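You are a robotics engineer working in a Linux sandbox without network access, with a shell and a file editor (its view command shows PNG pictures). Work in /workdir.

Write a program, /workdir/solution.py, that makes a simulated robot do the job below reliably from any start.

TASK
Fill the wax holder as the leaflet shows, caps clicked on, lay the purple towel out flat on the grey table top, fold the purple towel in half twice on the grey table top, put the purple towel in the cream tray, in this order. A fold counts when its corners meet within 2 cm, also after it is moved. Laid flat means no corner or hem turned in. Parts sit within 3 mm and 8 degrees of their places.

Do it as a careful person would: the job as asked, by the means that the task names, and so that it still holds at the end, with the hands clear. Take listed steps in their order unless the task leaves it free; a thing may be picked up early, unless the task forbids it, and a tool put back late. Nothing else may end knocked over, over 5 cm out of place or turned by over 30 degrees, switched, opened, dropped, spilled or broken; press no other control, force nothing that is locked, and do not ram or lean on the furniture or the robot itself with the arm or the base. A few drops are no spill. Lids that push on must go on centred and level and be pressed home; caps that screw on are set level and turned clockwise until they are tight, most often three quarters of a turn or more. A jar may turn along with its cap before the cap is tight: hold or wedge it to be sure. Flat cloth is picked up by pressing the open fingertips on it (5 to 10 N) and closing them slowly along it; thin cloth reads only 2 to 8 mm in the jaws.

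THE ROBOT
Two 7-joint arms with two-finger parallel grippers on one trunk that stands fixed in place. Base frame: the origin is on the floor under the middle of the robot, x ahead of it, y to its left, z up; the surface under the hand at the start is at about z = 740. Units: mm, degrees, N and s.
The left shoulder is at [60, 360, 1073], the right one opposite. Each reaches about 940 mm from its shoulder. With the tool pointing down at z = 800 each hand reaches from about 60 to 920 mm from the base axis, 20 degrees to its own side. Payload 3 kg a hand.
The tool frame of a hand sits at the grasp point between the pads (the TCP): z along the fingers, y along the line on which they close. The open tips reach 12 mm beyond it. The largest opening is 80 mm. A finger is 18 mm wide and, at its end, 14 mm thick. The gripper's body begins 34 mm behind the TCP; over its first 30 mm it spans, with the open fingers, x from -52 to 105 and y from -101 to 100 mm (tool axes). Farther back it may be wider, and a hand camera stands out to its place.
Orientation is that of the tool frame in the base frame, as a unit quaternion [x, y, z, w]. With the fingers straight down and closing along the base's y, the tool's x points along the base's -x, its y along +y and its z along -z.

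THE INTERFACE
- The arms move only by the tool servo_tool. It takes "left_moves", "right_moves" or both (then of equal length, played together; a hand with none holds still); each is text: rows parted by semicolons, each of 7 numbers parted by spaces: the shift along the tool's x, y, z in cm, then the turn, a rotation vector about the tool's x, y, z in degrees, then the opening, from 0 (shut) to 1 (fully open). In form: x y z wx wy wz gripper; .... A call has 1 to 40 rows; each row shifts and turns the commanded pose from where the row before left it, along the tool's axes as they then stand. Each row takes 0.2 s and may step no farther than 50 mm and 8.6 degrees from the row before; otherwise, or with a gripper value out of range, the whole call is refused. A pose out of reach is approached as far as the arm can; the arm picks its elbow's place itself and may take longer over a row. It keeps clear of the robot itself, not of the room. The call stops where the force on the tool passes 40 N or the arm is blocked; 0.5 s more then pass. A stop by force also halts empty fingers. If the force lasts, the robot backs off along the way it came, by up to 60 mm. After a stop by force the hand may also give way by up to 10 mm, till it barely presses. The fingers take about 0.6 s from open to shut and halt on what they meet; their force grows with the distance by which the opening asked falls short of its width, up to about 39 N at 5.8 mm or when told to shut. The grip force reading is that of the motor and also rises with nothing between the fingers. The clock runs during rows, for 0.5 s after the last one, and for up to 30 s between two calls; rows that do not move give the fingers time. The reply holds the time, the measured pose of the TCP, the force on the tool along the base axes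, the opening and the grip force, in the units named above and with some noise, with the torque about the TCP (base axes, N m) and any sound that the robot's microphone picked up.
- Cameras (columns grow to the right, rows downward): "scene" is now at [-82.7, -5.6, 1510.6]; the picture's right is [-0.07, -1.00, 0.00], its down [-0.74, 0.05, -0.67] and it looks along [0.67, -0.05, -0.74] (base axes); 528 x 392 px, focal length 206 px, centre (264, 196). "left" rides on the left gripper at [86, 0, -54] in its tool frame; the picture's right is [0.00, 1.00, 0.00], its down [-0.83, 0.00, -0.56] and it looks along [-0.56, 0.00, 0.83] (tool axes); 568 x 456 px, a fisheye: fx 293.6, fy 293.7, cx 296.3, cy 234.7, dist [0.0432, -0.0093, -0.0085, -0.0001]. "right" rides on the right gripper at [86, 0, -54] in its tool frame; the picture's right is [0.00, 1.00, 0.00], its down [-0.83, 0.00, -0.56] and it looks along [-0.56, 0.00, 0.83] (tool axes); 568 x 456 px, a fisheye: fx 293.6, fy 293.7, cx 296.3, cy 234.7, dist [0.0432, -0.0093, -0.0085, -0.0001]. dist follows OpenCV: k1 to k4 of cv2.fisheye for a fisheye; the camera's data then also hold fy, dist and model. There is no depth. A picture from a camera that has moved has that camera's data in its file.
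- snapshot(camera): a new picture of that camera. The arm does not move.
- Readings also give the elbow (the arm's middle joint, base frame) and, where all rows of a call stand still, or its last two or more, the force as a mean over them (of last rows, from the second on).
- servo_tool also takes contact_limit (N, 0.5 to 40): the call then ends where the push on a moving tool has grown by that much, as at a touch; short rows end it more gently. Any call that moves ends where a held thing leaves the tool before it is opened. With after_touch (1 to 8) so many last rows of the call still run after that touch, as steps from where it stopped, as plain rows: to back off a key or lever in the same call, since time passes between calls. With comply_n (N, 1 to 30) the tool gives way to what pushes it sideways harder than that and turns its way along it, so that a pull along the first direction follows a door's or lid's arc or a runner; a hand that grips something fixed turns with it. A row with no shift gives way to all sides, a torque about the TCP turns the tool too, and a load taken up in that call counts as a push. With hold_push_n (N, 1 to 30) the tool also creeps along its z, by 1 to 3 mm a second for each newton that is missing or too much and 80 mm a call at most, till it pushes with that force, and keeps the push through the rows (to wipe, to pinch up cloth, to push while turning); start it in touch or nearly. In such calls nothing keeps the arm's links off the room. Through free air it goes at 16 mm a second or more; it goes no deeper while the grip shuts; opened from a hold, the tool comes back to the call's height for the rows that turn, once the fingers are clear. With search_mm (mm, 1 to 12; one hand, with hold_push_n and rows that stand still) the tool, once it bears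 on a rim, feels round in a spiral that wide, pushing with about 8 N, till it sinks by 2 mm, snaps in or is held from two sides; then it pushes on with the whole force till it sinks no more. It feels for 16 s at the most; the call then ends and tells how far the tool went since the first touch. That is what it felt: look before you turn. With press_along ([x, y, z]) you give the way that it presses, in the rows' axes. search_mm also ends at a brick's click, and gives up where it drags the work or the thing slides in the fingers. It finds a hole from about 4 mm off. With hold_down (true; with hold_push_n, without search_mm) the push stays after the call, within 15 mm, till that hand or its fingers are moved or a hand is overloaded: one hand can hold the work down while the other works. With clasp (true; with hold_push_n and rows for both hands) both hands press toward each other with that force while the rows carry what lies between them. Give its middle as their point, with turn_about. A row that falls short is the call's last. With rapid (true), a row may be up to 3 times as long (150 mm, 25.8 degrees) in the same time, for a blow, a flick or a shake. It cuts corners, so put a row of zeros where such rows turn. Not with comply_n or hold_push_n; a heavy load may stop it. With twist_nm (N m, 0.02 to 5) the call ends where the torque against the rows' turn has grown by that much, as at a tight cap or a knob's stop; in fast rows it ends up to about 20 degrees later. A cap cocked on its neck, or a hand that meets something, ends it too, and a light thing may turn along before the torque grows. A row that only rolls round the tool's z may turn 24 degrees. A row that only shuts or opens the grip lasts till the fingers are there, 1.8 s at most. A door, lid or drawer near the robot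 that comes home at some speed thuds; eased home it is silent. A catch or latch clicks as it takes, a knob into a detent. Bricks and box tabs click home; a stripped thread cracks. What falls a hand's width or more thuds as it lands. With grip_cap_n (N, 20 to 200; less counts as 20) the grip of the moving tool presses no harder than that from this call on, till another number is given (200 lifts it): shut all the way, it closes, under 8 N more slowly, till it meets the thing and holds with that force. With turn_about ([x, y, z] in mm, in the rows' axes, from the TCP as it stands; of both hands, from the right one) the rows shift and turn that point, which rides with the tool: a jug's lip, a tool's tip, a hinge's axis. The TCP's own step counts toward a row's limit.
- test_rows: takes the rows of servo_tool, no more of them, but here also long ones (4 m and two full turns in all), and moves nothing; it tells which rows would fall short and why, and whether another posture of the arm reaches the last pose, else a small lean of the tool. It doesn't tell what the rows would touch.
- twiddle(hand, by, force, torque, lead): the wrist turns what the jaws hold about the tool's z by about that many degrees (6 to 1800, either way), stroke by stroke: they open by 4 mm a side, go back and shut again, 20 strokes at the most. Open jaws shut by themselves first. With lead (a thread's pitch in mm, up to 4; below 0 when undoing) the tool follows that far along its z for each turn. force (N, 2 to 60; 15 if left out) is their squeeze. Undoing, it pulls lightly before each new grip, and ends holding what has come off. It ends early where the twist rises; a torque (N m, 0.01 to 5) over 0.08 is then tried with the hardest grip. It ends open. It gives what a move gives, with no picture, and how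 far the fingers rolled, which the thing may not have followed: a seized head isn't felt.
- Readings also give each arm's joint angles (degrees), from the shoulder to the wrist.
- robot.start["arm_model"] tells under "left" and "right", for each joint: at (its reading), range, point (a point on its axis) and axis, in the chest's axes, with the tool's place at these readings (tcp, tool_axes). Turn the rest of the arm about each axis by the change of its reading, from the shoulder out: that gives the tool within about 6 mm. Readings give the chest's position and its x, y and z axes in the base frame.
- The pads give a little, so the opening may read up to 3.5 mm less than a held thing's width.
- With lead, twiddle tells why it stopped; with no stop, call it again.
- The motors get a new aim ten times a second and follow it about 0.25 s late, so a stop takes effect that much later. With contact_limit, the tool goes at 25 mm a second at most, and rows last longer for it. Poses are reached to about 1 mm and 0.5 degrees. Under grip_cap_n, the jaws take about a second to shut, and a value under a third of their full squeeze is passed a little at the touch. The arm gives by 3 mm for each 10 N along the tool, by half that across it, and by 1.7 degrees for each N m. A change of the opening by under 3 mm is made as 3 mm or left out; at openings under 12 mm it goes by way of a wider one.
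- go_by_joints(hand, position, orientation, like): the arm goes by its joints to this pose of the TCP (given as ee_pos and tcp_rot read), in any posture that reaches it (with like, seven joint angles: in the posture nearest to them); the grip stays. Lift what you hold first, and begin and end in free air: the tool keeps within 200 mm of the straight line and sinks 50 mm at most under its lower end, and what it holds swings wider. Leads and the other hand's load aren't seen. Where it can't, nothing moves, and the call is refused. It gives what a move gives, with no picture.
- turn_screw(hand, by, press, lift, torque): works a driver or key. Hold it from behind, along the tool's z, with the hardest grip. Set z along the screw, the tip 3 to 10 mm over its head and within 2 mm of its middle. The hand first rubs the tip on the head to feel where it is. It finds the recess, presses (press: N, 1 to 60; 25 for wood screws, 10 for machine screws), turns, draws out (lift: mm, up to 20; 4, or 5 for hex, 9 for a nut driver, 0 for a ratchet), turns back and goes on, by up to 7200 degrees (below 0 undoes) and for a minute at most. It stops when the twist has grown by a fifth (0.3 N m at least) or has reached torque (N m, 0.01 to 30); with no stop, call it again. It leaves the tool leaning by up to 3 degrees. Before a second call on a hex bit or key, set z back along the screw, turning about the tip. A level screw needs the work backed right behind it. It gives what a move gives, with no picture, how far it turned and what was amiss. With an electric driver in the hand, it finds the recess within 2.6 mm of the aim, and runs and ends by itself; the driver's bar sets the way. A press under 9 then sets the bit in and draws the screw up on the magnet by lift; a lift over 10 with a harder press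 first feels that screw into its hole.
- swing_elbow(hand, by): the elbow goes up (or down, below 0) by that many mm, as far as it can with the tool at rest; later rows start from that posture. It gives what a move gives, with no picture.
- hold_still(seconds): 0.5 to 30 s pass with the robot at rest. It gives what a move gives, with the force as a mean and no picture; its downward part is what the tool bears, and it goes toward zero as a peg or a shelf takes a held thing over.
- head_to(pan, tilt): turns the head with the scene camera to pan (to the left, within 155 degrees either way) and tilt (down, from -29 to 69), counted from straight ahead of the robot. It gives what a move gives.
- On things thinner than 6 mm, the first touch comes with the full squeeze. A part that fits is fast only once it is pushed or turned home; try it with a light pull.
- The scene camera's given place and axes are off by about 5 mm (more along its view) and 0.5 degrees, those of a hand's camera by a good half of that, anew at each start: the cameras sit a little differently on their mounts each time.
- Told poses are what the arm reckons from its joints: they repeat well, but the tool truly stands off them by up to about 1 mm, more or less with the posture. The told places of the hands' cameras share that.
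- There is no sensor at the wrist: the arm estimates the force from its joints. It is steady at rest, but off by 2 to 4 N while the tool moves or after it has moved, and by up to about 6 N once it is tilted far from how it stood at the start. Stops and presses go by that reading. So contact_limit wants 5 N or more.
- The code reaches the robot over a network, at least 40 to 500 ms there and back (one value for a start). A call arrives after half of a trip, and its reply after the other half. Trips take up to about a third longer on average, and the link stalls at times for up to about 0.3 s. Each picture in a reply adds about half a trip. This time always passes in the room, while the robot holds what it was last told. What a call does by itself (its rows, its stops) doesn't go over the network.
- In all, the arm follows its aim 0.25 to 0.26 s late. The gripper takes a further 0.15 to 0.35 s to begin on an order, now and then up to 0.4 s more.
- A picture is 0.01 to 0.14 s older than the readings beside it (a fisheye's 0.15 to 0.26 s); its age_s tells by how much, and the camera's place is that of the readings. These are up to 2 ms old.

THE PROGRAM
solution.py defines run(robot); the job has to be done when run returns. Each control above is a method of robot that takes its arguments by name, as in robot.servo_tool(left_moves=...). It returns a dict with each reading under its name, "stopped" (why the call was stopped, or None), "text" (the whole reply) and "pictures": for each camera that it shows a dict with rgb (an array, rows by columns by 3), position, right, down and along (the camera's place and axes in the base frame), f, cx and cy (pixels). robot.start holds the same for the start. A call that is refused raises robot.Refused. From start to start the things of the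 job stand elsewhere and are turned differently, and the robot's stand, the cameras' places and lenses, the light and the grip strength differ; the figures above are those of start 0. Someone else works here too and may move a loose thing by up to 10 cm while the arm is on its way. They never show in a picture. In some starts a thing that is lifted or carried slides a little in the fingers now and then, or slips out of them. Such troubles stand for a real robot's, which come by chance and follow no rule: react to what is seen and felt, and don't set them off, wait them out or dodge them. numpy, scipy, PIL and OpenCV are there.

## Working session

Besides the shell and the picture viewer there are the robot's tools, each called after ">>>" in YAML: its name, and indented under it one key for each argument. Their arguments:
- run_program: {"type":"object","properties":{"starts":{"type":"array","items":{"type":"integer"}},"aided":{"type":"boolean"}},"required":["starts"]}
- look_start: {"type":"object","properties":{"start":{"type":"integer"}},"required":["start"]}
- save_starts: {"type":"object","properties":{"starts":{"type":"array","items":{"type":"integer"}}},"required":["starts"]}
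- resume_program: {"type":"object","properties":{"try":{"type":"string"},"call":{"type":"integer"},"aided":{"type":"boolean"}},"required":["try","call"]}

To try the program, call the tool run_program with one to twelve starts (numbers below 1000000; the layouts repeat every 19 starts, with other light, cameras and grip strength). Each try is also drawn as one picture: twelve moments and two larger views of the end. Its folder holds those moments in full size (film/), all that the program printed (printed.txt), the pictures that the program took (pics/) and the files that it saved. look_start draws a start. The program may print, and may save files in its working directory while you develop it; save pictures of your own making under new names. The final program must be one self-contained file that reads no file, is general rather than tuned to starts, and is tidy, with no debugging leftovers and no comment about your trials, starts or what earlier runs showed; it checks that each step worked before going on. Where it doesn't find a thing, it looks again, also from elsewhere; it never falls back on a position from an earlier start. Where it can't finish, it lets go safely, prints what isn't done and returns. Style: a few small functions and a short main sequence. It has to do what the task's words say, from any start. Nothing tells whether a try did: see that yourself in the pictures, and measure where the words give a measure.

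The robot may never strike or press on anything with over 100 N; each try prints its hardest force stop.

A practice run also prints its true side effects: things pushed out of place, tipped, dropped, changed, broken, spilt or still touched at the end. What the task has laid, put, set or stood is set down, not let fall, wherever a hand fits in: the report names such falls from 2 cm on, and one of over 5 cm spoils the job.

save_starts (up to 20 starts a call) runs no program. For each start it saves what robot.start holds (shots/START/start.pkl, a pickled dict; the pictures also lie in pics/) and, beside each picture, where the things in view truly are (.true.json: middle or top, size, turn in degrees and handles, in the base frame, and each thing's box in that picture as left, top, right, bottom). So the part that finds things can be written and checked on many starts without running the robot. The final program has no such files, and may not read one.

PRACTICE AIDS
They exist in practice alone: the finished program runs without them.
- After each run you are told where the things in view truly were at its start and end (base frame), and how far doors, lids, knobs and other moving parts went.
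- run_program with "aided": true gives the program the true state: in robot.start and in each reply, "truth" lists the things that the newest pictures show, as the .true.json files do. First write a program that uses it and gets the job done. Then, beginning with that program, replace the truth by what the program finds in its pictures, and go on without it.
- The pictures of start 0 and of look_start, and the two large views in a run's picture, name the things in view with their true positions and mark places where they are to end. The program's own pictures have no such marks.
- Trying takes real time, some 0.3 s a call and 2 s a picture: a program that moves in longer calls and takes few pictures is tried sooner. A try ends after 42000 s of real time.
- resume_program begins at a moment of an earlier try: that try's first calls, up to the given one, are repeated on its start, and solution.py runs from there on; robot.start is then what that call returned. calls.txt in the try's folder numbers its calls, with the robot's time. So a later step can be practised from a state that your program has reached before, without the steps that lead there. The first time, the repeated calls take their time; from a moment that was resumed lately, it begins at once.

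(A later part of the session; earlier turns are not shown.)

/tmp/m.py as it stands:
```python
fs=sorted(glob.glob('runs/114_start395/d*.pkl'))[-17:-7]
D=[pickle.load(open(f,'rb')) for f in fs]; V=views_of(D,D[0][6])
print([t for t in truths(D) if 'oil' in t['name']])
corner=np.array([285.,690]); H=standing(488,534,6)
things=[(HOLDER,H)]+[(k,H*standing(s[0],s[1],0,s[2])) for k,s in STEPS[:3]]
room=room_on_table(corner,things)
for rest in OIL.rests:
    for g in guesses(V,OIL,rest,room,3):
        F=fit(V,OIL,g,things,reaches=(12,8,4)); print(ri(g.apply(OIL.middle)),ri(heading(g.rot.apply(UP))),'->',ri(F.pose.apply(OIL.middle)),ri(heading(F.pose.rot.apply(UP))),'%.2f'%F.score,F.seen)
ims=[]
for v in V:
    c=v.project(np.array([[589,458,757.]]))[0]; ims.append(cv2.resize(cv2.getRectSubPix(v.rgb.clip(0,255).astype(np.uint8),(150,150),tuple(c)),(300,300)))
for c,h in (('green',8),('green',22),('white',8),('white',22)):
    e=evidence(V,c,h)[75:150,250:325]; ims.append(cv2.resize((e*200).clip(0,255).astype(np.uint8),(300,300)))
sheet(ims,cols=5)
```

```bash
cd /workdir && cat src/f_sight.py src/f_wfold.py
```

```text
# ---------------------------------------------------------------- seeing the towel

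TOWEL_LENGTH, TOWEL_WIDTH = 409.0, 296.0
Tip = namedtuple("Tip", "doubt index point outward")


def towel_outline(views, middle, height):
    """The towel's outline at a height above the table, counter-clockwise, a point for each millimetre."""
    grid = middle + 1.5 * np.stack(np.mgrid[-260:260, -260:260], -1)
    cloth = np.full(grid.shape[:2], 2.0)
    for view in views:
        pixels, seen = view.level_plane(grid, height)
        cloth = np.where(seen, np.minimum(cloth, sample(view.likeness("purple"), pixels)), cloth)
    points = largest_patch(ndimage.binary_closing((cloth > 0.5) & (cloth < 2), iterations=2), grid)
    if len(points) < 100:
        raise Surprise("the towel is not in view")
    points = ndimage.gaussian_filter1d(points, 1.2, axis=0, mode="wrap")
    points = points[::int(np.sign(cv2.contourArea(points.astype(np.float32), oriented=True)))]
    run = np.r_[0, np.cumsum(np.linalg.norm(np.diff(points, axis=0), axis=1))]
    return np.stack([np.interp(np.arange(run[-1] + 1), run, column) for column in points.T], 1)


def tip_at(outline, index):
    """Judge a point of an outline as a corner of the towel: two straight hems that meet about square."""
    hems = [np.take(outline, index + way * np.arange(6, 40), 0, mode="wrap") - outline[index] for way in (1, -1)]
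    doubt, runs = 0, []
    for hem in hems:
        run = unit(hem[17:].mean(0) - hem[:17].mean(0))
        aside = hem @ [run[1], -run[0]]
        doubt, runs = doubt + 4 * aside.std() + 2 * abs(aside.mean()), runs + [run]
    angle = (heading(runs[1]) - heading(runs[0])) % 360
    return Tip(doubt + max(0.6 * (angle - 90), 0.2 * (85 - angle), 0), index, outline[index], -unit(runs[0] + runs[1]))


def tips_of(outline):
    """The places where an outline may show a corner of the towel."""
    tips = [tip_at(outline, index) for index in range(len(outline))]
    doubts = np.array([tip.doubt for tip in tips])
    return [tips[i] for i in np.flatnonzero(doubts == ndimage.minimum_filter1d(doubts, 51, mode="wrap")) if doubts[i] < 50]


def bulk_at(views, tip):
    """How much the cloth at a tip stands up from the table, as a fold does and a corner doesn't."""
    inward = [about("z", turn).apply(at(-tip.outward, 0))[:2] for turn in (-20, 0, 20)]
    spots = np.concatenate([tip.point + depth * np.array(inward) for depth in range(8, 33, 6)])
    high, low = ([view.project(np.insert(spots, 2, TABLE + height, axis=1)) for view in views] for height in (35, 5))
    filled = np.min([sample(view.likeness("purple"), pixels) for view, pixels in zip(views, high)], axis=0)
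    shades = [np.log(sample(view.soft, pixels).sum(1) + 1) for view, pixels in zip(views, low)]
    return filled.mean() + 1.5 * (shades[0] - shades[-1]).std()


def corners_in(outline):
    """Where the edges of about a rectangle meet: near left, near right, far right, far left.

    The edges are read a little way from the corners, which may be bent up.
    """
    turn, corners = about("z", wrap(cv2.minAreaRect(outline.astype(np.float32))[2], 90)).as_matrix()[:2, :2], []
    for signs in ([-1, 1], [-1, -1], [1, -1], [1, 1]):
        points = outline @ turn * signs
        tip = points[points.sum(1).argmax()]
        on_edge = (tip - points < 20) & (abs(tip - points - 38) < 14)[:, ::-1]
        corner = [np.median([tip[axis], *points[on_edge[:, axis], axis]]) for axis in (0, 1)]
        corners.append(turn @ np.multiply(corner, signs))
    return np.array(corners)


def sides_of(corners):
    """The lengths of the near, right, far and left sides."""
    return np.linalg.norm(np.roll(corners, -1, 0) - corners, axis=1)


def ahead_of(corners):
    return unit(corners[2:].sum(0) - corners[:2].sum(0))


def doubt_at(outline, point):
    return tip_at(outline, np.linalg.norm(outline - point, axis=1).argmin()).doubt


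def area_of(outline):
    """The share of the whole towel that an outline takes in."""
    return cv2.contourArea(outline.astype(np.float32)) / TOWEL_LENGTH / TOWEL_WIDTH


def lies_flat(outline):
    """Whether an outline is that of the whole towel, long side ahead, with no corner or hem turned in."""
    corners = corners_in(outline)
    return (area_of(outline) > 0.975 and max(doubt_at(outline, corner) for corner in corners) < 25
            and np.allclose(sides_of(corners), [TOWEL_WIDTH - 2, TOWEL_LENGTH + 3] * 2, atol=17))


# ---------------------------------------------------------------- folding

# How to fold: the layers taken, the grip (from the hem, from the sides, opening), the arc, and the size it leaves.
# The hands stop short by what their jaws have gathered, which shows in how much of the whole length is drawn taut.
# The first fold ends a little aside, since in the second the inner layer has the shorter way round.
# The second is gripped well in from the first crease, whose open end could catch on a fingertip.
Fold = namedtuple("Fold", "layers inside insets opening rise end_height whole aside size")
FIRST_FOLD = Fold(1, 15, (30, 30), 50, 105, 778, (428, 430), -13, (298, 207))
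SECOND_FOLD = Fold(2, 44, (26, 46), 56, 55, 790, (301, 307), -4, (207, 149))
LAYER, PRESSED_LAYER = 5.0, 3.5
SQUEEZED = (137, 193)  # from a wall to the fingertips that push the folded towel against it


def hem_poses(corners, ahead, offset, insets, z):
    """The poses of both hands at the left and right corner of a hem."""
    turn = about("z", heading(ahead))
    return {hand: Pose(at(corner, z) + turn.apply([offset[0], offset[1] - side * inset, 0]), turn * facing(-90 * side, 3))
            for (hand, side), corner, inset in zip(SIDE.items(), corners, insets)}


def corners_below(bench, layers):
    """The towel's corners, each as the hand on its side sees it."""
    left, right = (corners_in(towel_outline([bench.rig.look(hand)], bench.towel, layers * LAYER)) for hand in SIDE)
    return np.array([left[0], right[1], right[2], left[3]])


def astride(pin, inward, opening, layers):
    """The way that has the inner fingertip at a place on the folded towel and the outer one on the table beside it."""
    lean = Rotation.from_rotvec(np.arcsin(layers * PRESSED_LAYER / (max(opening, 34) + 14)) * np.cross(inward, UP))
    tip = at(pin.pos, pin.pos[2] + layers * PRESSED_LAYER)
    return Way(tip + lean.apply(12 * UP - max(opening, 16) / 2 * inward), lean * pin.rot, opening)


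def scoop(rig, pins, inward, opening, layers):
    """Pin the towel with one finger and gather its edge with the other; tell whether all hands hold all layers."""
    def stances(openings, lift=0):
        return {hand: [astride(pin.raised(lift), inward, one, layers) for one in openings] for hand, pin in pins.items()}

    if not rig.move(stances([opening], 25)):
        raise Surprise("the towel's edge can't be reached")
    rig.move(stances([opening]), step=5, contact_limit=10)
    rig.stay(pins, rows=4, hold_push_n=9)
    pins = {hand: pins[hand].raised(rig.pos(hand)[2] - way.pos[2]) for hand, (way,) in stances([opening]).items()}
    rig.move(stances([*range(opening - 4, 19, -4), 0]), hold_push_n=9)
    rig.stay(pins, 0)
    return min(map(rig.width, pins)) > 2 + 1.8 * layers


def grip_hem(bench, near, ahead, how, opening):
    """Pinch a single hem or scoop up a double one at its near corners; tell whether both hands hold it."""
    tools = hem_poses(near, ahead, (how.inside, 0), how.insets, PINCH_LEVEL if how.layers == 1 else TABLE)
    if how.layers == 1:
        return pinch(bench, tools, opening)
    if scoop(bench.rig, tools, at(ahead, 0), opening, how.layers):
        return True
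    release(bench, SIDE, opening)


def take_hem(bench, outline, how):
    """Take the near hem at both ends, with a close look before each try; return the towel's corners."""
    for opening in how.opening + 4 * np.arange(4):
        corners = corners_in(outline)
        above = hem_poses(corners[:2], ahead_of(corners), (15, 0), how.insets, 880)
        bench.rig.move({hand: [Way(*tool, opening)] for hand, tool in above.items()})
        near = corners_below(bench, how.layers)[:2]
        if np.allclose(near, corners[:2], atol=15) and grip_hem(bench, near, ahead_of(corners), how, opening):
            return corners
        outline = overlook(bench, how.layers * LAYER)
    raise Surprise("the towel's hem can't be taken")


def swing_over(bench, starts, far_corners, how, arc):
    """Carry the hem along a part of an arc to the far corners, given in shares of its length and its height."""
    ahead = unit(far_corners[0] - far_corners[1])[::-1] * [1, -1]
    short = 0.85 * (how.whole - (far_corners - [starts[hand].pos[:2] for hand in SIDE]) @ ahead)
    ends = hem_poses(far_corners - np.outer(short, ahead), ahead, (0, how.aside), how.insets, how.end_height)
    ways = {hand: [] for hand in SIDE}
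    for hand, (share, height) in product(SIDE, arc):
        start, end = starts[hand], ends[hand]
        pos = start.pos + share * (end.pos - start.pos) + height * how.rise * UP
        turn = Rotation.from_rotvec(share * (end.rot * start.rot.inv()).as_rotvec())
        ways[hand].append(Way(*leaning(hand, pos, turn * start.rot)))
    if not carry(bench, ways, step=20):
        raise Surprise("the hem can't be carried over")


def lay_hem(rig, onward):
    """Set the hem down and slowly open the jaws, the trailing finger at rest on the towel, for it to fall flat."""
    rig.move({hand: [Way(rig.pos(hand) - 16 * UP)] for hand in SIDE}, step=6)
    stops = [(min(by, 30), 0) for by in range(0, 37, 2)] + [(30, 90)]
    rig.move({hand: [Way(rig.pos(hand) + at(by * onward, lift), opening=rig.width(hand) + 9 + 2 * by) for by, lift in stops]
              for hand in SIDE}, step=15)


def is_folded(outline, how):
    """Whether an outline has the size that a true fold leaves, and is about as full."""
    sides = np.sort(sides_of(corners_in(outline)))
    return area_of(outline) > 0.46 / how.layers and np.allclose(sides, sorted(how.size * 2), atol=14)


def fold(bench, outline, how):
    """Fold the near hem onto the far one; return the new outline."""
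    rig, corners = bench.rig, take_hem(bench, outline, how)
    ahead, (far, y) = ahead_of(corners), corners[2:].mean(0)
    back = max(30, far - min(745, far_limit(bench, y) + 35)) * ahead
    starts = hem_poses([rig.pos(hand)[:2] - back for hand in SIDE], ahead, (0, 0), (0, 0), 776)
    carry(bench, {hand: [Way(*leaning(hand, *start))] for hand, start in starts.items()})
    starts = {hand: Pose(rig.pos(hand), start.rot) for hand, start in starts.items()}
    expected = corners - back
    swing_over(bench, starts, expected[:1:-1], how, [(0.15, 0.55), (0.35, 1), (0.62, 0.85)])
    seen = corners_below(bench, how.layers)
    if not np.allclose(seen[2:], expected[2:], atol=35):
        raise Surprise("the towel's far hem has moved")
    swing_over(bench, starts, seen[:1:-1], how, [(0.88, 0.12), (1, 0)])
    lay_hem(rig, ahead)
    bench.towel = seen[2:].mean(0) - ahead * how.size[1] / 2
    outline = overlook(bench, 2 * how.layers * LAYER)
    overshoot = max((corners_in(outline)[2:] - seen[2:]) @ ahead)
    if not is_folded(outline, how) or overshoot > 13 * how.layers:
        raise Surprise("the fold's corners don't meet")
    return outline


def spin(bench, outline):
    """Press on the folded towel with the open right hand and turn it, its open edge to the left; return its outline.

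    A last pull toward the crease draws out the ripples.
    """
    corners, (x, y) = corners_in(outline), bench.place
    start = Pose(at(corners.mean(0), PINCH_LEVEL + 7), facing(heading(ahead_of(corners))))
    right, left = lane_of(bench)
    roomy = np.array([x + 170, max(y, right + 187)])
    bench.towel = np.array([max(roomy[0], min(590, far_limit(bench, y) - 135)), min(roomy[1] - 35, left - 215)])
    bench.use("right")
    slide(bench, {"right": start}, {"right": [Way(roomy, start.rot), Way(roomy, facing(108)), Way(bench.towel, facing(95))]})
    bench.park("right")
    outline = overlook(bench, 2 * LAYER)
    if not np.allclose(sides_of(corners_in(outline)), FIRST_FOLD.size[::-1] * 2, atol=25):
        raise Surprise("the folded towel did not turn")
    return outline


def see_stack(bench):
    """Look down on the twice folded towel; return its outline."""
    view = bench.look_from(leaning("right", at(bench.towel, 960), facing(90, -20)))
    outline = towel_outline([view], bench.towel, 4 * LAYER)
    bench.towel = outline.mean(0)
    return outline


def square_up(bench, outline, axis, wall):
    """Push the towel by its fold against a wall of the tray, which evens up the layers; return its outline."""
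    rig, frame, toward, points = bench.rig, tray_frame(bench), np.eye(2)[axis], from_tray(bench, outline)
    start = np.where(toward, points.min(0) - 14, points.mean(0) + 8)
    rot = leaning("right", frame.apply(at(start, 20)), frame.rot * facing(180 - 90 * axis), 30).rot
    tips = (frame.rot.inv() * rot).apply(corners_of(fingers(0)[:1]))
    low, inside = 3 + TRAY_FLOOR * (wall > 0) - tips[:, 2].min(), 4 - wall - tips[:, axis].min()
    start[axis] = max(start[axis], inside) if wall > 0 else start[axis]
    end = np.where(toward, wall - SQUEEZED[axis], start)

    def ways(*stops):
        return {"right": [Way(frame.apply(at(*stop)), rot, 80 - 20 * axis) for stop in stops]}

    if rig.move(ways((start, 110), (start, 50))):
        rig.move(ways((start, low)), step=5, contact_limit=6)
        if rig.pos("right")[2] < TABLE + low + 12:
            rig.move(ways((end, low)), step=5, contact_limit=10)
            rig.move(ways((end - 25 * toward, low + 1)), step=8)
    rig.move({"right": [Way(at(rig.pos("right"), 850))]}, step=15)
    return see_stack(bench)


def turn_to_tray(bench, outline):
    """Slide the twice folded towel beside the tray, its open side toward it; return its outline."""
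    corners, frame = corners_in(outline), tray_frame(bench)
    start = Pose(at(corners.mean(0), PINCH_LEVEL + 14), facing(heading(ahead_of(corners)) + 90))
    beside = frame.apply([-TRAY_HALF[0] - 140, 0, 0])
    clear = np.array([beside[0], max(beside[1], start.pos[1])])
    slide(bench, {"right": start}, {"right": [Way(clear, start.rot), Way(beside, frame.rot * facing(90))]})
    bench.towel = beside[:2]
    return see_stack(bench)


def draw_flat(bench):
    """Open the right hand with its outer finger at rest, so that the inner one draws the gathered edge flat."""
    rig = bench.rig
    rig.stay(["right"], rows=4, hold_push_n=5)
    ways = [Way(rig.tool("right").apply([0, by, 0]), opening=min(80, 20 + 2 * by)) for by in range(2, 37, 2)]
    rig.move({"right": ways}, hold_push_n=5)
    rig.move({"right": [Way(rig.pos("right") + 90 * UP)]}, step=15)


def gather(bench, outline):
    """Take the folded towel by its hems with the right hand; tell whether all layers are held."""
    rig, corners = bench.rig, corners_in(outline)
    turn = about("z", heading(ahead_of(corners)))
    rig.move({"right": [Way(at(corners[2], 895) + turn.apply([-36, 48, 0]), turn * facing(90), 80)]})
    corner = corners_in(towel_outline([rig.look("right")], bench.towel, 3 * LAYER))[2]
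    if not np.allclose(corner, corners[2], atol=15):
        return False
    if scoop(rig, {"right": Pose(at(corner, TABLE) + turn.apply([-76, 48, 0]), turn * facing(90))}, -turn.apply(AHEAD), 80, 4):
        return True
    rig.move({"right": [Way(rig.pos("right") + 8 * UP, turn * facing(90))]})
    draw_flat(bench)


def lay_in_tray(bench):
    """Lift the gathered towel and trail it into the tray."""
    frame, start = tray_frame(bench), bench.rig.pos("right")
    lift = [Way(at(start - inward * AHEAD, z)) for inward, z in ((5, 805), (60, 905), (120, 990))]
    lay = [Way(*leaning("right", at(frame.apply([40, 105 - inward, 0]), z), frame.rot * facing(180)))
           for inward, z in ((170, 990), (170, 905), (110, 850), (50, 805), (0, 776))]
    carry(bench, {"right": lift + lay}, turn=6)
    draw_flat(bench)
    bench.towel = bench.tray.pos[:2]


def put_in_tray(bench, outline):
    find_tray(bench)
    outline = square_up(bench, turn_to_tray(bench, outline), 0, -TRAY_HALF[0])
    for _ in range(3):
        if gather(bench, outline):
            lay_in_tray(bench)
        outline = see_stack(bench)
        if not is_folded(outline, SECOND_FOLD):
            raise Surprise("the towel has come unfolded")
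        if within_rim(bench, outline).min() > -3:
            for axis in (1, 0):
                outline = square_up(bench, outline, axis, TRAY_HALF[axis] - 3)
            return
    raise Surprise("the towel is not in the tray")


def put_towel_away(bench):
    bench.towel = bench.cloth[:, :2].mean(0)
    bench.cloth = bench.cloth[:0]
    bench.place = towel_place(bench)
    for _ in range(5):
        with looking_again():
            outline = fold(bench, lay_flat(bench), FIRST_FOLD)
            outline = fold(bench, spin(bench, outline), SECOND_FOLD)
            return put_in_tray(bench, outline)
        lay_down(bench)
    raise Failed("the towel is not folded and in the tray")
```

```bash
cd /workdir && cat src/f_towel.py
```

```text
# ---------------------------------------------------------------- handling the towel

AHEAD, ACROSS = np.eye(3)[:2]
PINCH_LEVEL = TABLE + 15
TRAY_HALF, TRAY_FLOOR = (117.5, 137.5), 4
# The course that lays the hanging towel toward the robot: how far ahead of the near hem's place, and how high.
COURSE = [(440, 1180), (440, 1155), (300, 1050), (185, 950), (97, 850), (60, 795), (40, 768)]
Corner = namedtuple("Corner", "hand tip hem")


def leaning(hand, pos, rot, most=55):
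    """A pose of the tool, leant ahead or back as little as lets the arm reach it with ease."""
    poses = [(abs(angle), Pose(pos, about("y", angle) * rot)) for angle in sorted(range(-most, most + 1, 5), key=abs)]
    return min(poses, key=lambda pose: 1.5 * pose[0] + strain(hand, pose[1]))[1]


def lane_of(bench):
    """The right and left bounds of the free stretch of table between the tray and the holder."""
    return bench.tray.apply(TRAY.skin)[:, 1].max(), bench.holder.apply(HOLDER.skin)[:, 1].min()


def tray_frame(bench):
    """The tray's frame, with x to the right, where the folded towel's open side goes, and y ahead, where its hems go."""
    return bench.tray * standing(0, 0, -90, 0)


def from_tray(bench, points):
    return tray_frame(bench).inv().apply(np.insert(points, 2, TABLE, axis=1))[:, :2]


def within_rim(bench, points):
    """How far points lie inside the tray's rim."""
    return (TRAY_HALF - abs(from_tray(bench, points))).min(1)


def leaflet_foot(bench, y):
    """How far ahead the towel can lie at a place in the lane."""
    ends = bench.leaflet.apply(LEAFLET.solids[0].corners[[2, 1]])
    return np.interp([y - TOWEL_WIDTH / 2, y + TOWEL_WIDTH / 2], ends[:, 1], ends[:, 0]).min()


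def far_limit(bench, y):
    """How far ahead the upright hands can work at a place in the lane."""
    return min(745, leaflet_foot(bench, y) - 105)


def towel_place(bench):
    """Where the middle of the flat towel's near hem is to lie, for the hands to work on it most easily."""
    right, left = lane_of(bench)
    spaces, options = [bench.space(hand=hand) for hand in SIDE], []
    for y in np.arange(right + 155, max(left - 150, right + 160), 8):
        x, far = min(max(bench.corner[0] + 20, 300), leaflet_foot(bench, y) - TOWEL_LENGTH - 3), far_limit(bench, y)
        costs = [space.cost(Pose(np.array([ahead, y + side * 125, z]), facing(-90 * side)), 50)
                 for space, side in zip(spaces, SIDE.values())
                 for ahead, z in ((x + 15, 760), (x + 60, 795), (x + 100, 850), (far - 90, 850), (far - 35, 772))]
        options.append((np.minimum(costs, 200).sum() + abs(y) / 5 + max(0, right + 195 - y), x, y))
    return np.array(min(options)[1:])


def carry(bench, ways, **limits):
    """Move hands that hold the towel."""
    arrived = bench.rig.move(ways, **{"step": 18, **limits})
    if not all(bench.rig.holds(hand) for hand in ways):
        raise Surprise("the towel slipped out")
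    return arrived


def look_down(bench):
    """The views of both hands from above the towel."""
    rig, above = bench.rig, at(np.clip(bench.towel, [400, -330], [720, 250]), 1000)

    def hover():
        return rig.move({hand: [Way(at(rig.pos(hand), max(rig.pos(hand)[2], 950))),
                                Way(*leaning(hand, above + 110 * side * ACROSS, facing(-90 * side, -10)), 80)]
                         for hand, side in SIDE.items()})

    arrived = hover()
    for hand in sorted(SIDE, key=lambda hand: rig.pos(hand)[0]):
        if not arrived or rig.wound(hand, 70):
            bench.park(hand)
            arrived = hover()
    return [rig.look(hand) for hand in SIDE]


def overlook(bench, height=4):
    """Find the towel's outline at a height above the table."""
    for _ in range(3):
        middle, bench.views = bench.towel, look_down(bench)
        outline = towel_outline(bench.views, middle, height)
        bench.towel = (outline.min(0) + outline.max(0)) / 2
        if np.linalg.norm(bench.towel - middle) < 70:
            break
    return outline


def find_towel(bench):
    """The towel's outline, looked for where it was last seen and then along the table."""
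    for spot in [bench.towel, *([bench.place[0] + 200, y] for y in (bench.place[1], -330, 250))]:
        bench.towel = np.array(spot)
        with looking_again():
            return overlook(bench)
    raise Failed("the towel can't be found")


def release(bench, hands, opening, onward=np.zeros(3)):
    """Open the jaws, the trailing finger at rest, and leave upward, brushing the hem onward."""
    rig = bench.rig
    stops = np.add([(0, 0), (0, 0), (0, 0), (0, 12), (40, 20), (40, 85)], [opening / 2, 0])
    rig.move({hand: [Way(*leaning(hand, rig.pos(hand) + by * onward + lift * UP, rig.rot(hand), 20 * (lift > 0)), opening)
                     for by, lift in stops] for hand in hands}, step=20)


def slide(bench, starts, ways):
    """Press on the cloth with the open fingertips and slide it over the table."""
    rig, hands = bench.rig, list(starts)
    if rig.move({hand: [Way(*start.raised(130), 80), Way(*start.raised(20))] for hand, start in starts.items()}):
        rig.move({hand: [Way(*start)] for hand, start in starts.items()}, step=5, contact_limit=6)
        rig.stay(hands, rows=4, hold_push_n=4)
        rig.move({hand: [Way(at(way.pos, rig.pos(hand)[2]), way.rot) for way in ways[hand]] for hand in hands},
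                 step=12, turn=6, hold_push_n=4)
        release(bench, hands, 80)


def pinch(bench, tools, opening, outward=None):
    """Press the open fingertips on the cloth and shut them along it; tell whether all hands hold it.

    Where a finger comes to stand on a heap, the hand leans till the outward one is down on the table.
    """
    rig, hands = bench.rig, list(tools)
    if not rig.move({hand: [Way(*tool.raised(70), opening), Way(*tool.raised(30))] for hand, tool in tools.items()}):
        return False
    rig.move({hand: [Way(*tool)] for hand, tool in tools.items()}, step=5, contact_limit=10)
    rig.stay(hands, rows=4, hold_push_n=7)
    for hand, tool in tools.items():
        heap = min(18, rig.pos(hand)[2] - tool.pos[2])
        if outward is not None and heap > 3:
            lean = np.degrees((heap + 2) / opening) * np.sign(tool.rot.apply(ACROSS)[:2] @ outward)
            rig.move({hand: [Way(rig.pos(hand) - 0.3 * heap * UP, tool.rot * about("x", lean))]}, turn=4)
            rig.stay([hand], rows=4, hold_push_n=7)
    rig.stay(hands, 0, hold_push_n=7)
    rig.move({hand: [Way(at(tool.pos, rig.pos(hand)[2] + 22))] for hand, tool in tools.items()}, step=10)
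    rig.stay(hands, 0)
    if all(map(rig.holds, hands)):
        return True
    release(bench, hands, opening)


def corner_pinch(tip, turn, tilt):
    """The pose of the tool at a corner, turned from its bisector toward one of the hems."""
    inward = heading(tip.outward) + 180
    return Pose(at(tip.point, PINCH_LEVEL) + about("z", inward + turn / 4).apply([29, 0, 0]), facing(inward + turn, tilt))


def corner_pinches(bench, hand, tip, hem):
    """Turns and tilts with which a hand can take a corner, the best first; hem is 1 or -1 for the hem to close across."""
    space, options = bench.space(hand=hand), []
    for turn, tilt in product((-60, -45, -30, 30, 45, 60), range(-30, 41, 10)):
        cost = space.cost(corner_pinch(tip, turn, tilt).raised(4), 60)
        options.append((cost + abs(tilt) + 2 * min(abs(turn + 45 * hem), 50), turn, tilt))
    return ranked(options)


def choose_corners(bench, outline, tried):
    """The likeliest two corners of a short hem, the far one first; failing that, one corner to draw the towel out by.

    What was tried before on a towel that lay much the same way counts for less.
    """
    options, corners = [], {hand: [] for hand in SIDE}
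    for tip in tips_of(outline):
        doubt = tip.doubt + 16 * bulk_at(bench.views, tip) + 30 * (tip.point[0] < bench.corner[0])
        for hand, hem in product(SIDE, (1, -1)):
            for cost, _, _ in corner_pinches(bench, hand, tip, hem)[:1]:
                corners[hand].append((doubt + cost / 12, Corner(hand, tip, hem)))
                options.append((doubt + cost / 12 + 65, [Corner(hand, tip, hem)]))
    for (one, left), (other, right) in product(*corners.values()):
        length, span = left.hem * (right.tip.index - left.tip.index) % len(outline), left.tip.point - right.tip.point
        if left.hem != right.hem and np.linalg.norm(span) > 170 and span[1] > -0.2 * abs(span[0]):
            misfit = max((length - 295) / 5, (275 - length) / 8, 0)
            options.append((one + other + misfit + 4 * right.hem, [left, right][::1 if span[0] > 0 else -1]))

    def mark(chosen):
        return np.r_[np.mean([corner.tip.point for corner in chosen], axis=0), 100 * len(chosen), 1000 * area_of(outline)]

    options = [(cost + 30 * sum(np.allclose(mark(chosen), old, atol=40) for old in tried), chosen) for cost, chosen in options]
    if not options:
        raise Surprise("the towel can't be reached")
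    tried.append(mark(ranked(options)[0][1]))
    return ranked(options)[0][1]


def approach(rig, hand, tool):
    return [Way(at(rig.pos(hand), 915)), Way(at(tool.pos, 915), tool.rot, 52), Way(at(tool.pos, 840)), Way(*tool)]


def clear_pinch(bench, hand, tip, hem, among):
    """The first of the best pinches at a corner that the arm reaches, with room to spare beside the other arm."""
    rig = bench.rig
    spare = 25 * rig.holds(OTHER[hand]) * SIDE[OTHER[hand]] * ACROSS
    for _, *grip in corner_pinches(bench, hand, tip, hem)[:among]:
        tool = corner_pinch(tip, *grip)
        if rig.can(hand, approach(rig, hand, Pose(tool.pos + spare, tool.rot))):
            return grip


def take_corner(bench, hand, tip, hem):
    """Pinch a corner, with a fresh close look before each try."""
    rig = bench.rig
    for opening in (52, 58, 46):
        grip = clear_pinch(bench, hand, tip, hem, 15)
        if grip is None or not rig.move({hand: approach(rig, hand, corner_pinch(tip, *grip))[:-1]}):
            break
        tips = tips_of(towel_outline([rig.look(hand)], tip.point, 6))
        again = min(tips, key=lambda one: one.doubt + np.linalg.norm(one.point - tip.point) / 2, default=None)
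        if again is None or np.linalg.norm(again.point - tip.point) > 55:
            break
        tip, swing = again, wrap(heading(again.outward) - heading(tip.outward))
        tool = corner_pinch(tip, grip[0] - swing + np.clip(swing, -15, 15), grip[1])
        if gap(fingers(opening), tool.inv().apply(bench.space(hand=hand).obstacles)) < 3:
            break
        if pinch(bench, {hand: tool}, opening, tip.outward):
            return
    raise Surprise("the towel's corner can't be taken")


def make_room(bench, corner):
    """Swing and lean the hand that holds one corner aside, as far as the other hand needs for the next."""
    hand, pivot = OTHER[corner.hand], at(corner.tip.point, 805)
    needed = corner_pinch(corner.tip, *corner_pinches(bench, *corner)[0][1:])
    hem, space = 0.95 * (at(bench.rig.pos(hand), 805) - pivot), bench.space(hand=hand)
    for swing in (0, 15, 30, 50, 75):
        swung, options = about("z", np.clip(wrap(90 * SIDE[hand] - heading(hem)), -swing, swing)).apply(hem), []
        for twist, lean in product((-25, 0, 25), (0, 12, 24)):
            aside = leaning(hand, pivot + swung, about("x", -lean * SIDE[hand]) * facing(heading(-swung) + twist), 20)
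            room = min(gap(BODY, needed.raised(by).inv().apply(aside.apply(HAND.skin))) for by in (0, 80, 160))
            options.append((space.cost(aside, 20) + abs(lean - min(swing, 24)) / 2 + 3 * max(0, 45 - room), aside))
        for cost, aside in ranked(options)[:1]:
            if cost < 60 + swing and carry(bench, {hand: [Way(*aside)]}) and clear_pinch(bench, *corner, 3):
                return


def take_corners(bench, corners):
    bench.park(OTHER[corners[0].hand])
    take_corner(bench, *corners[0])
    for corner in corners[1:]:
        make_room(bench, corner)
        take_corner(bench, *corner)


def take_off_tray(bench, outline):
    """Pinch a towel that has come to lie on the tray, well away from the rim."""
    contour = outline.astype(np.float32)
    spots = bench.towel + np.mgrid[-150:151:15, -150:151:15].reshape(2, -1).T
    inside = np.array([cv2.pointPolygonTest(contour, tuple(spot), True) for spot in spots])
    spot = spots[np.argmax(np.minimum(inside, abs(within_rim(bench, spots)) - 45))]
    bench.use("right")
    tool = Pose(at(spot, PINCH_LEVEL + 4), facing(90))
    if bench.rig.move({"right": approach(bench.rig, "right", tool)[:-1]}):
        pinch(bench, {"right": tool}, 60)


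def draw_nearer(bench, outline):
    """Slide a spread towel whose best corners lie too far ahead toward the robot; tell whether that was needed."""
    corners = corners_in(outline)
    near_flaw, _, far_flaw, _ = abs(sides_of(corners) - TOWEL_WIDTH) + [
        doubt_at(outline, corners[i]) + doubt_at(outline, corners[i - 3]) for i in range(4)]
    y = corners[2:, 1].mean()
    by = corners[2:, 0].max() - far_limit(bench, y) - 35
    if by < 15 or far_flaw > min(45, near_flaw - 15) or area_of(outline) < 0.6:
        return False
    starts = {hand: Pose(np.array([far_limit(bench, y) - 5, y + 85 * side, PINCH_LEVEL]), facing(-90 * side))
              for hand, side in SIDE.items()}
    slide(bench, starts, {hand: [Way(start.pos - by * AHEAD)] for hand, start in starts.items()})
    return True


def abreast(hands, x, y, z, span):
    """Ways that hold the towel's corners side by side, with the jaws across the hem, as far ahead as they reach."""
    ways = {hand: Way(*leaning(hand, np.array([x, y + SIDE[hand] * span / 2, z]), facing(-90 * SIDE[hand])))
            for hand in hands}
    if x > 700 and max(strain(hand, way) for hand, way in ways.items()) > 28:
        return abreast(hands, x - 10, y, z, span)
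    return ways


def in_step(stops):
    """Each hand's ways, from a list of stops for the hands together."""
    return {hand: [stop[hand] for stop in stops] for hand in stops[0]}


def hang(bench, hands):
    """Lift the held corners till the towel hangs, and stretch the hem between them; return the hands' span."""
    rig, y, span = bench.rig, bench.place[1], 190 * (len(hands) - 1)
    x = np.clip(bench.place[0] + 200, 500, 620)
    lifted, ends = {hand: Way(at(rig.pos(hand), 900), rig.rot(hand)) for hand in hands}, abreast(hands, x, y, 1180, span)
    half = {hand: path(hand, lifted[hand], [ends[hand]], np.inf, np.inf, 2)[0] for hand in hands}
    middle = np.mean([way.pos for way in half.values()], axis=0)
    half = {hand: Way(middle + max(span / 2, np.linalg.norm(way.pos - middle)) * unit(way.pos - middle), way.rot)
            for hand, way in half.items()}
    close = np.linalg.norm(lifted[hands[0]].pos - lifted[hands[-1]].pos) < span - 20
    if carry(bench, in_step([lifted, half]), **{"contact_limit": 15} if close else {}) and carry(bench, in_step([ends])) and span:
        carry(bench, in_step([abreast(hands, x, y, 1180, 290)]), step=2, contact_limit=5)
    return span and np.linalg.norm(rig.pos("left") - rig.pos("right")) - 6


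def lay_down(bench):
    """Lay what the hands hold of the towel at its place, drawing it toward the robot.

    Held by one hand or by a thick bunch, it may fall any way, so it is kept farther from the table's edge.
    """
    for _ in SIDE:
        hands = [hand for hand in SIDE if bench.rig.holds(hand)]
        if not hands:
            return
        (x, y), thickness = bench.place, max(map(bench.rig.width, hands))
        if len(hands) == 1 or thickness > 7.5:
            x = max(x, bench.corner[0] + 80)
        with looking_again():
            if len(hands) == 1:
                bench.park(OTHER[hands[0]])
            span = hang(bench, hands)
            stops = [abreast(hands, min(x + ahead, 945 if span else 860), y, z, span) for ahead, z in COURSE]
            if not (carry(bench, in_step(stops), step=15) or carry(bench, in_step(stops[-3:]))):
                carry(bench, {hand: [Way(at(bench.rig.pos(hand), 790))] for hand in hands})
            release(bench, hands, np.clip(5 * thickness, 26, 80), -AHEAD)
            bench.towel = np.array([x + TOWEL_LENGTH / 2, y])


def lay_flat(bench):
    """Lay the towel out, again if need be, till it is flat; return its outline."""
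    tried = []
    for _ in range(22):
        with looking_again():
            outline = find_towel(bench)
            if lies_flat(outline):
                return outline
            if within_rim(bench, outline).max() > 12:
                take_off_tray(bench, outline)
            else:
                outline = overlook(bench) if draw_nearer(bench, outline) else outline
                take_corners(bench, choose_corners(bench, outline, tried))
        lay_down(bench)
    raise Failed("the towel does not lie flat")
```

```bash
cd /workdir && cat dev/x25.py; cat dev/b.sh dev/t.sh dev/lg.sh; cat dev/x5.py; ls runs | tail -30
```

```text
def show(bench):
    _ss(bench); t = own()[0]; p = tray_frame(bench).inv().apply(t); p = p[np.argsort(p[:, 2])]
    print(ri(p), 'gap %.0f' % max(np.linalg.norm((a - b)[:2]) for a in p for b in p))
def stroke(bench, by, n=3, x0=55, y0=88, op=20):
    rig, frame = bench.rig, tray_frame(bench)
    start = leaning("right", frame.apply([x0, y0, 30]), frame.rot * facing(180), 30)
    rig.move({'right': [Way(*start.raised(100), op), Way(*start.raised(25))]})
    rig.move({'right': [Way(*start)]}, step=5, contact_limit=5); z = rig.pos('right')[2]
    rig.stay(['right'], rows=4, hold_push_n=n)
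    rig.move({'right': [Way(rig.pos('right') + frame.rot.apply([*by, 0]))]}, step=3, hold_push_n=n)
    rig.move({'right': [Way(rig.pos('right') + 80 * UP)]}, step=10)
_pta = put_towel_away
def put_towel_away(bench):
    _pta(bench); show(bench); stroke(bench, (14, -3), 2); show(bench)
cd /workdir; cat src/a_core.py src/b_things.py src/c_vision.py src/d_plan.py src/e_*.py src/f_*.py src/g_*.py dev/hook.py dev/truthy.py dev/run1.py "$@" 2>/dev/null > solution.py; python3 -c "import solution"
cd /workdir; cat src/a_core.py src/b_things.py src/c_vision.py src/d_plan.py src/e_*.py src/f_*.py src/g_*.py dev/data.py dev/truthy.py ${1:-/tmp/m.py} 2>/dev/null > /tmp/t_$$.py; [ $# -gt 0 ] && shift; OMP_NUM_THREADS=1 OPENBLAS_NUM_THREADS=1 python3 /tmp/t_$$.py "$@"
# usage: lg.sh run from to
awk -v a=$2 -v b=$3 '/^[0-9]+ /{n=$1} n>=a && n<=b' /workdir/runs/$1/log.txt | grep -v "snapshot\|hold_still\|^  hem\|# look" | sed 's/ j\[[^]]*\]//g; s/servo_tool //; s/: the force on the tool changed.*//; s/\.[0-9]//g' | cut -c1-${W:-170}
def dump(bench, name='state.pkl'):
    tp = lambda p: None if p is None else (p.pos, p.rot.as_quat())
    pickle.dump((bench.corner, tp(bench.holder), tp(bench.leaflet), tp(bench.tray), bench.rig.mount, SPY[0].n, SPY[0].k, bench.cloth), open(name, 'wb'))
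def stage(name):
    f = globals()[name]
    def g(bench, *a):
        r = f(bench, *a); s = '== %s ok call %d t%.0f' % (name, SPY[0].n, bench.rig.now['time']); print(s); LOG(s); dump(bench); return r
    globals()[name] = g
for n in ('fill_holder', 'lay_flat', 'spin'): stage(n)
_run = run
def run(robot):
    SPY.append(Spy(robot)); _run(SPY[0])
    t, op = own()
    if t is not None: print('END own', ri(t), 'gaps', ri([np.linalg.norm((t[i] - t[j])[:2]) for i in range(4) for j in range(i)]))
110_start352
110_start353
110_start355
110_start358
110_start359
110_start360
111_start350
112_start362
112_start363
112_start365
112_start366
112_start367
112_start368
112_start369
112_start371
112_start372
112_start379
113_start365
114_start380
114_start382
114_start383
114_start388
114_start389
114_start392
114_start393
114_start394
114_start395
114_start396
114_start397
114_start401
```

```bash
cd /workdir && cat dev/data.py dev/truthy.py dev/hook.py dev/run1.py | head -220; cat /tmp/m.py; nproc
```

```text
import glob, pickle, json, sys
from PIL import Image
def load_run(folder):
    return [pickle.load(open(f, 'rb')) for f in sorted(glob.glob(folder + '/d[0-9][0-9][0-9].pkl'))]
def sheet(ims, out='dev/a.png', cols=3):
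    H = max(i.shape[0] for i in ims); W = max(i.shape[1] for i in ims); rows = -(-len(ims) // cols)
    S = np.zeros((H * rows, W * cols, 3), np.uint8)
    for k, im in enumerate(ims):
        if im.ndim == 2: im = np.dstack([im] * 3)
        S[k // cols * H:k // cols * H + im.shape[0], k % cols * W:k % cols * W + im.shape[1]] = im
    Image.fromarray(S).save(out)
def layout(s):
    T = []
    for f in glob.glob('shots/%d/pics/*.true.json' % s) + glob.glob('shots/%d/*.true.json' % s):
        j = json.load(open(f)); T += j if isinstance(j, list) else j.get('things', j.get('truth', []))
    out = {}
    for t in T:
        if 'centre' in t and 'size' in t: out[t['name'], tuple(np.round(np.array(t['centre']) / 10))] = t
    return list(out.values())
def state_of(folder):
    st = pickle.load(open(folder + '/state.pkl', 'rb')); b = Bench(None)
    P = lambda p: Pose(p[0], Rotation.from_quat(p[1]))
    b.corner = np.array([st[0], 600.]) if np.ndim(st[0]) == 0 else st[0]; b.holder, b.leaflet, b.tray = map(P, st[1:4])
    for p in b.parts: p.placed = p.snapped = True
    return b
def ri(a): return str(np.round(np.asarray(a, float)).astype(int).tolist()).replace(' ', '')
def outline_of(folder, k, height=4):
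    D = [pickle.load(open(folder + '/d%03d.pkl' % i, 'rb')) for i in (k - 1, k)]
    V = [views_of([d], d[6])[0] for d in D]; t = [t for d in D for t in d[2] if 'towel' in t['name']][-1]
    return towel_outline(V, np.array(t['centre'][:2], float), height), np.array(t['own_corners']), V
NAMES = {YELLOW: 'yellow wax cartridge', PINK: 'pink wax cartridge', TALC: 'blue talc shaker', OIL: 'green oil bottle', TALC_CAP: 'talc cap', CAP: 'cartridge cap', HOLDER: 'wooden holder', LEAFLET: 'waxing leaflet', TRAY: 'cream tray'}
def tpose(t): return standing(t['centre'][0], t['centre'][1], t['yaw'] + (90 if t['name'] in ('waxing leaflet', 'cream tray') else 0), t['foot_top_z'][0])
def leaflet_pts(t): return tpose(t).apply(LEAFLET.skin)
def views_of(D, mount): return [View(d[1], Pose(d[3], Rotation.from_quat(d[4])), d[5], mount) for d in D]
def truths(D):
    T = {}
    for d in D:
        for t in d[2]:
            if 'size' in t and 'centre' in t: T[t['name'], tuple(np.round(np.array(t['centre']) / 10))] = t
    return list(T.values())
def draw(view, things, scale=1):
    im = cv2.resize(view.rgb.clip(0, 255).astype(np.uint8), None, fx=scale, fy=scale, interpolation=cv2.INTER_CUBIC)
    for kind, pose in things:
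        for s in kind.solids:
            marks, out = outline_in(view, s, pose, things)
            for p, o in zip((view.project(pose.apply(marks)) + .5) * scale - .5, out):
                cv2.line(im, tuple(np.round(p).astype(int).tolist()), tuple(np.round(p + 2 * o).astype(int).tolist()), (255, 0, 0), 1)
    return im[::-1, ::-1]


# ================================================================ dev hooks
import os, time, pickle
VERB = False
def run_no(): return int(os.getcwd().split('/')[-1].split('_')[0])
def start_no(): return int(os.getcwd().split('start')[-1].split('_')[0])
def r1(v): return str(np.round(np.asarray(v, float), 1).tolist()).replace(' ', '')
TRUTH = {}
class Spy:
    def __init__(s, robot): s.r = robot; s.start = robot.start; s.Refused = robot.Refused; s.n = 0; s.k = 0; s.note(robot.start); s.log = open('log.txt', 'w')
    def note(s, r):
        seen = {}; s.truth = r.get('truth') or []
        for t in r.get('truth', []) or []: seen.setdefault(t['name'], []).append(t)
        TRUTH.update(seen); s.seen = seen
    def __getattr__(s, name):
        f = getattr(s.r, name)
        def call(**kw):
            r = f(**kw); s.n += 1
            if name == 'snapshot': s.note(r)
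            known = ('time', 'left_', 'right_', 'chest', 'head pan', 'left joints', 'right joints', 'stops so far')
            e = [l for l in r['text'].split('\n') if not l.startswith(known)]
            line = '%d %s %s' % (s.n, name, {k: v for k, v in kw.items() if not k.endswith('moves')})
            for h in ('left', 'right'):
                if h + '_moves' in kw and h + '_ee_pos' in r:
                    line += ' | %s n%d %s F%s w%s/%s j%s' % (h[0], kw[h + '_moves'].count(';') + 1, r1(r[h + '_ee_pos']), r1(r[h + '_contact_force']), r[h + '_grip_width'], r[h + '_gripper_force'], str(np.round(r[h + '_joint angles']).astype(int).tolist()).replace(' ', ''))
            line += ' t%s %s' % (r.get('time'), e if name != 'snapshot' else '')
            s.log.write(line + '\n'); s.log.flush()
            if VERB: print(line)
            return r
        return call
def say(rig, *a):
    print(*a); rig.robot.log.write('   # ' + ' '.join(map(str, a)) + '\n')
def trace(name, show=lambda a, r: '', loud=False):
    f = globals()[name]
    def g(*a, **k):
        t0 = time.time()
        try: r = f(*a, **k)
        except Exception as e: LOG('%s RAISED %r' % (name, e)); raise
        LOG('%s %.1fs %s' % (name, time.time() - t0, show(a, r)))
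        if loud: print(' ', name, show(a, r))
        return r
    globals()[name] = g
SPY = []
def LOG(s): SPY[0].log.write('   # ' + s + '\n'); SPY[0].log.flush()
def ps(p): return 'None' if p is None else '%s y%.0f t%.0f' % (r1(p.pos), heading(p.rot.apply([1, 0, 0])), p.tilt())
_fit = fit
def fit(views, kind, pose, *a, **k):
    r = _fit(views, kind, pose, *a, **k)
    if (len(views) == 1 and k.get('frame') is None) or k.get('calibrate'): LOG('fit %s -> %s d%s sc %.2f n%d' % (kind.name, ps(r.pose), r1(r.pose.pos - pose.pos), r.score, r.seen))
    return r
trace('search', lambda a, r: '%s %s sc %.2f' % (a[1].name, ps(r.pose), r.score))
trace('choose_grip', lambda a, r: '%s c%.0f %s side %d' % (a[1].kind.name, r.cost, ps(r.tool), r.unfit))
trace('pick_up'); trace('put_down'); trace('lower_in'); trace('on_its_seat', lambda a, r: r); trace('best_hand', lambda a, r: r); trace('press_cap_home'); trace('press', lambda a, r: r)
_ns = note_sliding
def note_sliding(bench, view):
    h = bench.hold; _ns(bench, view)
    if bench.hold is not h: d = bench.hold.pose.pos - h.pose.pos; print('SLID', h.part.kind.name, r1(d), r1((bench.hold.pose.rot * h.pose.rot.inv()).as_rotvec(degrees=True))); LOG('SLID')
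_look = Rig.look
def look(self, hand):
    v = _look(self, hand); SPY[0].k = getattr(SPY[0], 'k', 0) + 1
    pickle.dump((hand, v.lens, SPY[0].truth, v.tool.pos, v.tool.rot.as_quat(), self.width(hand), self.mount[hand].copy()), open('d%03d.pkl' % SPY[0].k, 'wb')); LOG('look d%03d' % SPY[0].k)
    return v
Rig.look = look

trace('slide_of', lambda a, r: r1(r))
trace('calibrated', lambda a, r: r1(a[0][0].mount))
fs=sorted(glob.glob('runs/114_start395/d*.pkl'))[-17:-7]
D=[pickle.load(open(f,'rb')) for f in fs]; V=views_of(D,D[0][6])
print([t for t in truths(D) if 'oil' in t['name']])
corner=np.array([285.,690]); H=standing(488,534,6)
things=[(HOLDER,H)]+[(k,H*standing(s[0],s[1],0,s[2])) for k,s in STEPS[:3]]
room=room_on_table(corner,things)
for rest in OIL.rests:
    for g in guesses(V,OIL,rest,room,3):
        F=fit(V,OIL,g,things,reaches=(12,8,4)); print(ri(g.apply(OIL.middle)),ri(heading(g.rot.apply(UP))),'->',ri(F.pose.apply(OIL.middle)),ri(heading(F.pose.rot.apply(UP))),'%.2f'%F.score,F.seen)
ims=[]
for v in V:
    c=v.project(np.array([[589,458,757.]]))[0]; ims.append(cv2.resize(cv2.getRectSubPix(v.rgb.clip(0,255).astype(np.uint8),(150,150),tuple(c)),(300,300)))
for c,h in (('green',8),('green',22),('white',8),('white',22)):
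    e=evidence(V,c,h)[75:150,250:325]; ims.append(cv2.resize((e*200).clip(0,255).astype(np.uint8),(300,300)))
sheet(ims,cols=5)
2
```

```bash
cd /workdir && for s in 388 392 395 397 401; do echo == $s; cat runs/114_start$s/printed.txt | cut -c1-200 | head -40; done
```

```text
== 388
looking again: the part slipped out
looking again: the oil bottle is not in the jaws
looking again: the oil bottle is not in the jaws
looking again: the oil bottle is not in the jaws
looking again: the oil bottle is not in the jaws
looking again: the oil bottle is not in the jaws
looking again: the oil bottle is not in the jaws
looking again: the oil bottle is not where it was
looking again: the oil bottle is not where it was
looking again: the cartridge cap is not where it was
== fill_holder ok call 608 t1401
== lay_flat ok call 691 t1591
F1 w[4.3, 2.7] | l L378 seen[2,-1] end[-38,-44] moved[-1,0] err[5,-19] | r L379 seen[1,-1] end[-42,17] moved[-5,-1] err[-7,-12]
== spin ok call 730 t1676
F2 w[6.2, 12.9] pre far[13,-6] near[19,5] | L262 seen[11,3] mid[11,-9] end[-11,-28] moved[0,0] | ib,it,ot [[11,-9],[28,-1],[3,-1]] max 28
 turn_t ib,it,ot [[10,-9],[23,1],[-2,-2]] max 25 z4,7,28 [-350,-108][-177,106]
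 square ib,it,ot [[2,-10],[7,-2],[-4,-2]] max 11 z4,6,38 [-263,-119][-119,100]
 gather at call 778
 put_in ib,it,ot [[8,-7],[20,-4],[6,-42]] max 42 z1,5,36 [-55,-123][107,86]
 square ib,it,ot [[8,-6],[20,-3],[8,-34]] max 35 z1,5,31 [-55,-78][107,135]
 square ib,it,ot [[4,-5],[9,-2],[11,-32]] max 34 z0,0,34 [-32,-77][117,134]
[[103,128,7],[112,126,7],[107,123,7],[114,96,41]] gap 34
[[118,121,7],[114,118,8],[110,123,9],[119,102,47]] gap 23
done
END own [[788,-495,749],[767,-504,787],[786,-503,747],[783,-499,748]] gaps [23,8,19,6,17,5]
== 392
looking again: the part slipped out
looking again: the part slipped out
the pink cartridge can't be found; not done: fill the wax holder; lay out and fold the towel and put it in the tray
END own [[436,-130,743],[536,-70,744],[603,44,754],[366,-45,743]] gaps [117,241,132,110,172,253]
== 395
looking again: the part slipped out
the oil bottle can't be found; not done: fill the wax holder; lay out and fold the towel and put it in the tray
END own [[477,-81,743],[580,-27,744],[652,86,756],[416,-2,743]] gaps [116,242,134,100,166,252]
== 397
the yellow cartridge can't be found; not done: fill the wax holder; lay out and fold the towel and put it in the tray
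END own [[367,1,743],[471,55,743],[543,165,755],[302,89,743]] gaps [117,241,131,109,172,253]
== 401
looking again: the oil bottle is not where it was
== fill_holder ok call 322 t528
== lay_flat ok call 414 t724
F1 w[3.8, 2.6] | l L390 seen[4,-2] end[-24,-46] moved[-3,-1] err[-6,-19] | r L389 seen[6,1] end[-24,18] moved[-1,1] err[-8,-10]
looking again: the folded towel did not turn
looking again: the towel's corner can't be taken
== lay_flat ok call 946 t1788
F1 w[4.1, 4.3] | l L374 seen[4,-1] end[-41,-44] moved[-6,0] err[-4,-16] | r L375 seen[0,1] end[-45,18] moved[-4,1] err[-11,-11]
== spin ok call 990 t1887
F2 w[6.0, 8.4] pre far[11,-11] near[16,-1] | L253 seen[10,4] mid[7,-13] end[-22,-28] moved[4,0] | ib,it,ot [[7,-10],[23,-10],[9,-7]] max 25
 turn_t ib,it,ot [[8,-11],[21,-8],[2,-5]] max 22 z5,6,25 [-350,-105][-176,108]
 square ib,it,ot [[1,-10],[6,-9],[-6,-5]] max 13 z5,7,42 [-266,-116][-119,105]
 gather at call 1040
 put_in ib,it,ot [[5,0],[18,3],[-3,13]] max 23 z5,6,22 [-57,-106][108,111]
 square ib,it,ot [[5,0],[17,3],[-3,5]] max 20 z5,6,22 [-58,-65][106,142]
 square ib,it,ot [[2,-1],[8,1],[-4,5]] max 13 z6,6,29 [-33,-74][115,140]
[[104,128,7],[112,129,13],[106,127,13],[100,133,36]] gap 13
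[[117,125,7],[111,124,12],[117,127,14],[106,129,48]] gap 12
done
END own [[490,-502,747],[494,-491,788],[492,-502,754],[489,-496,752]] gaps [12,2,11,6,7,7]
```

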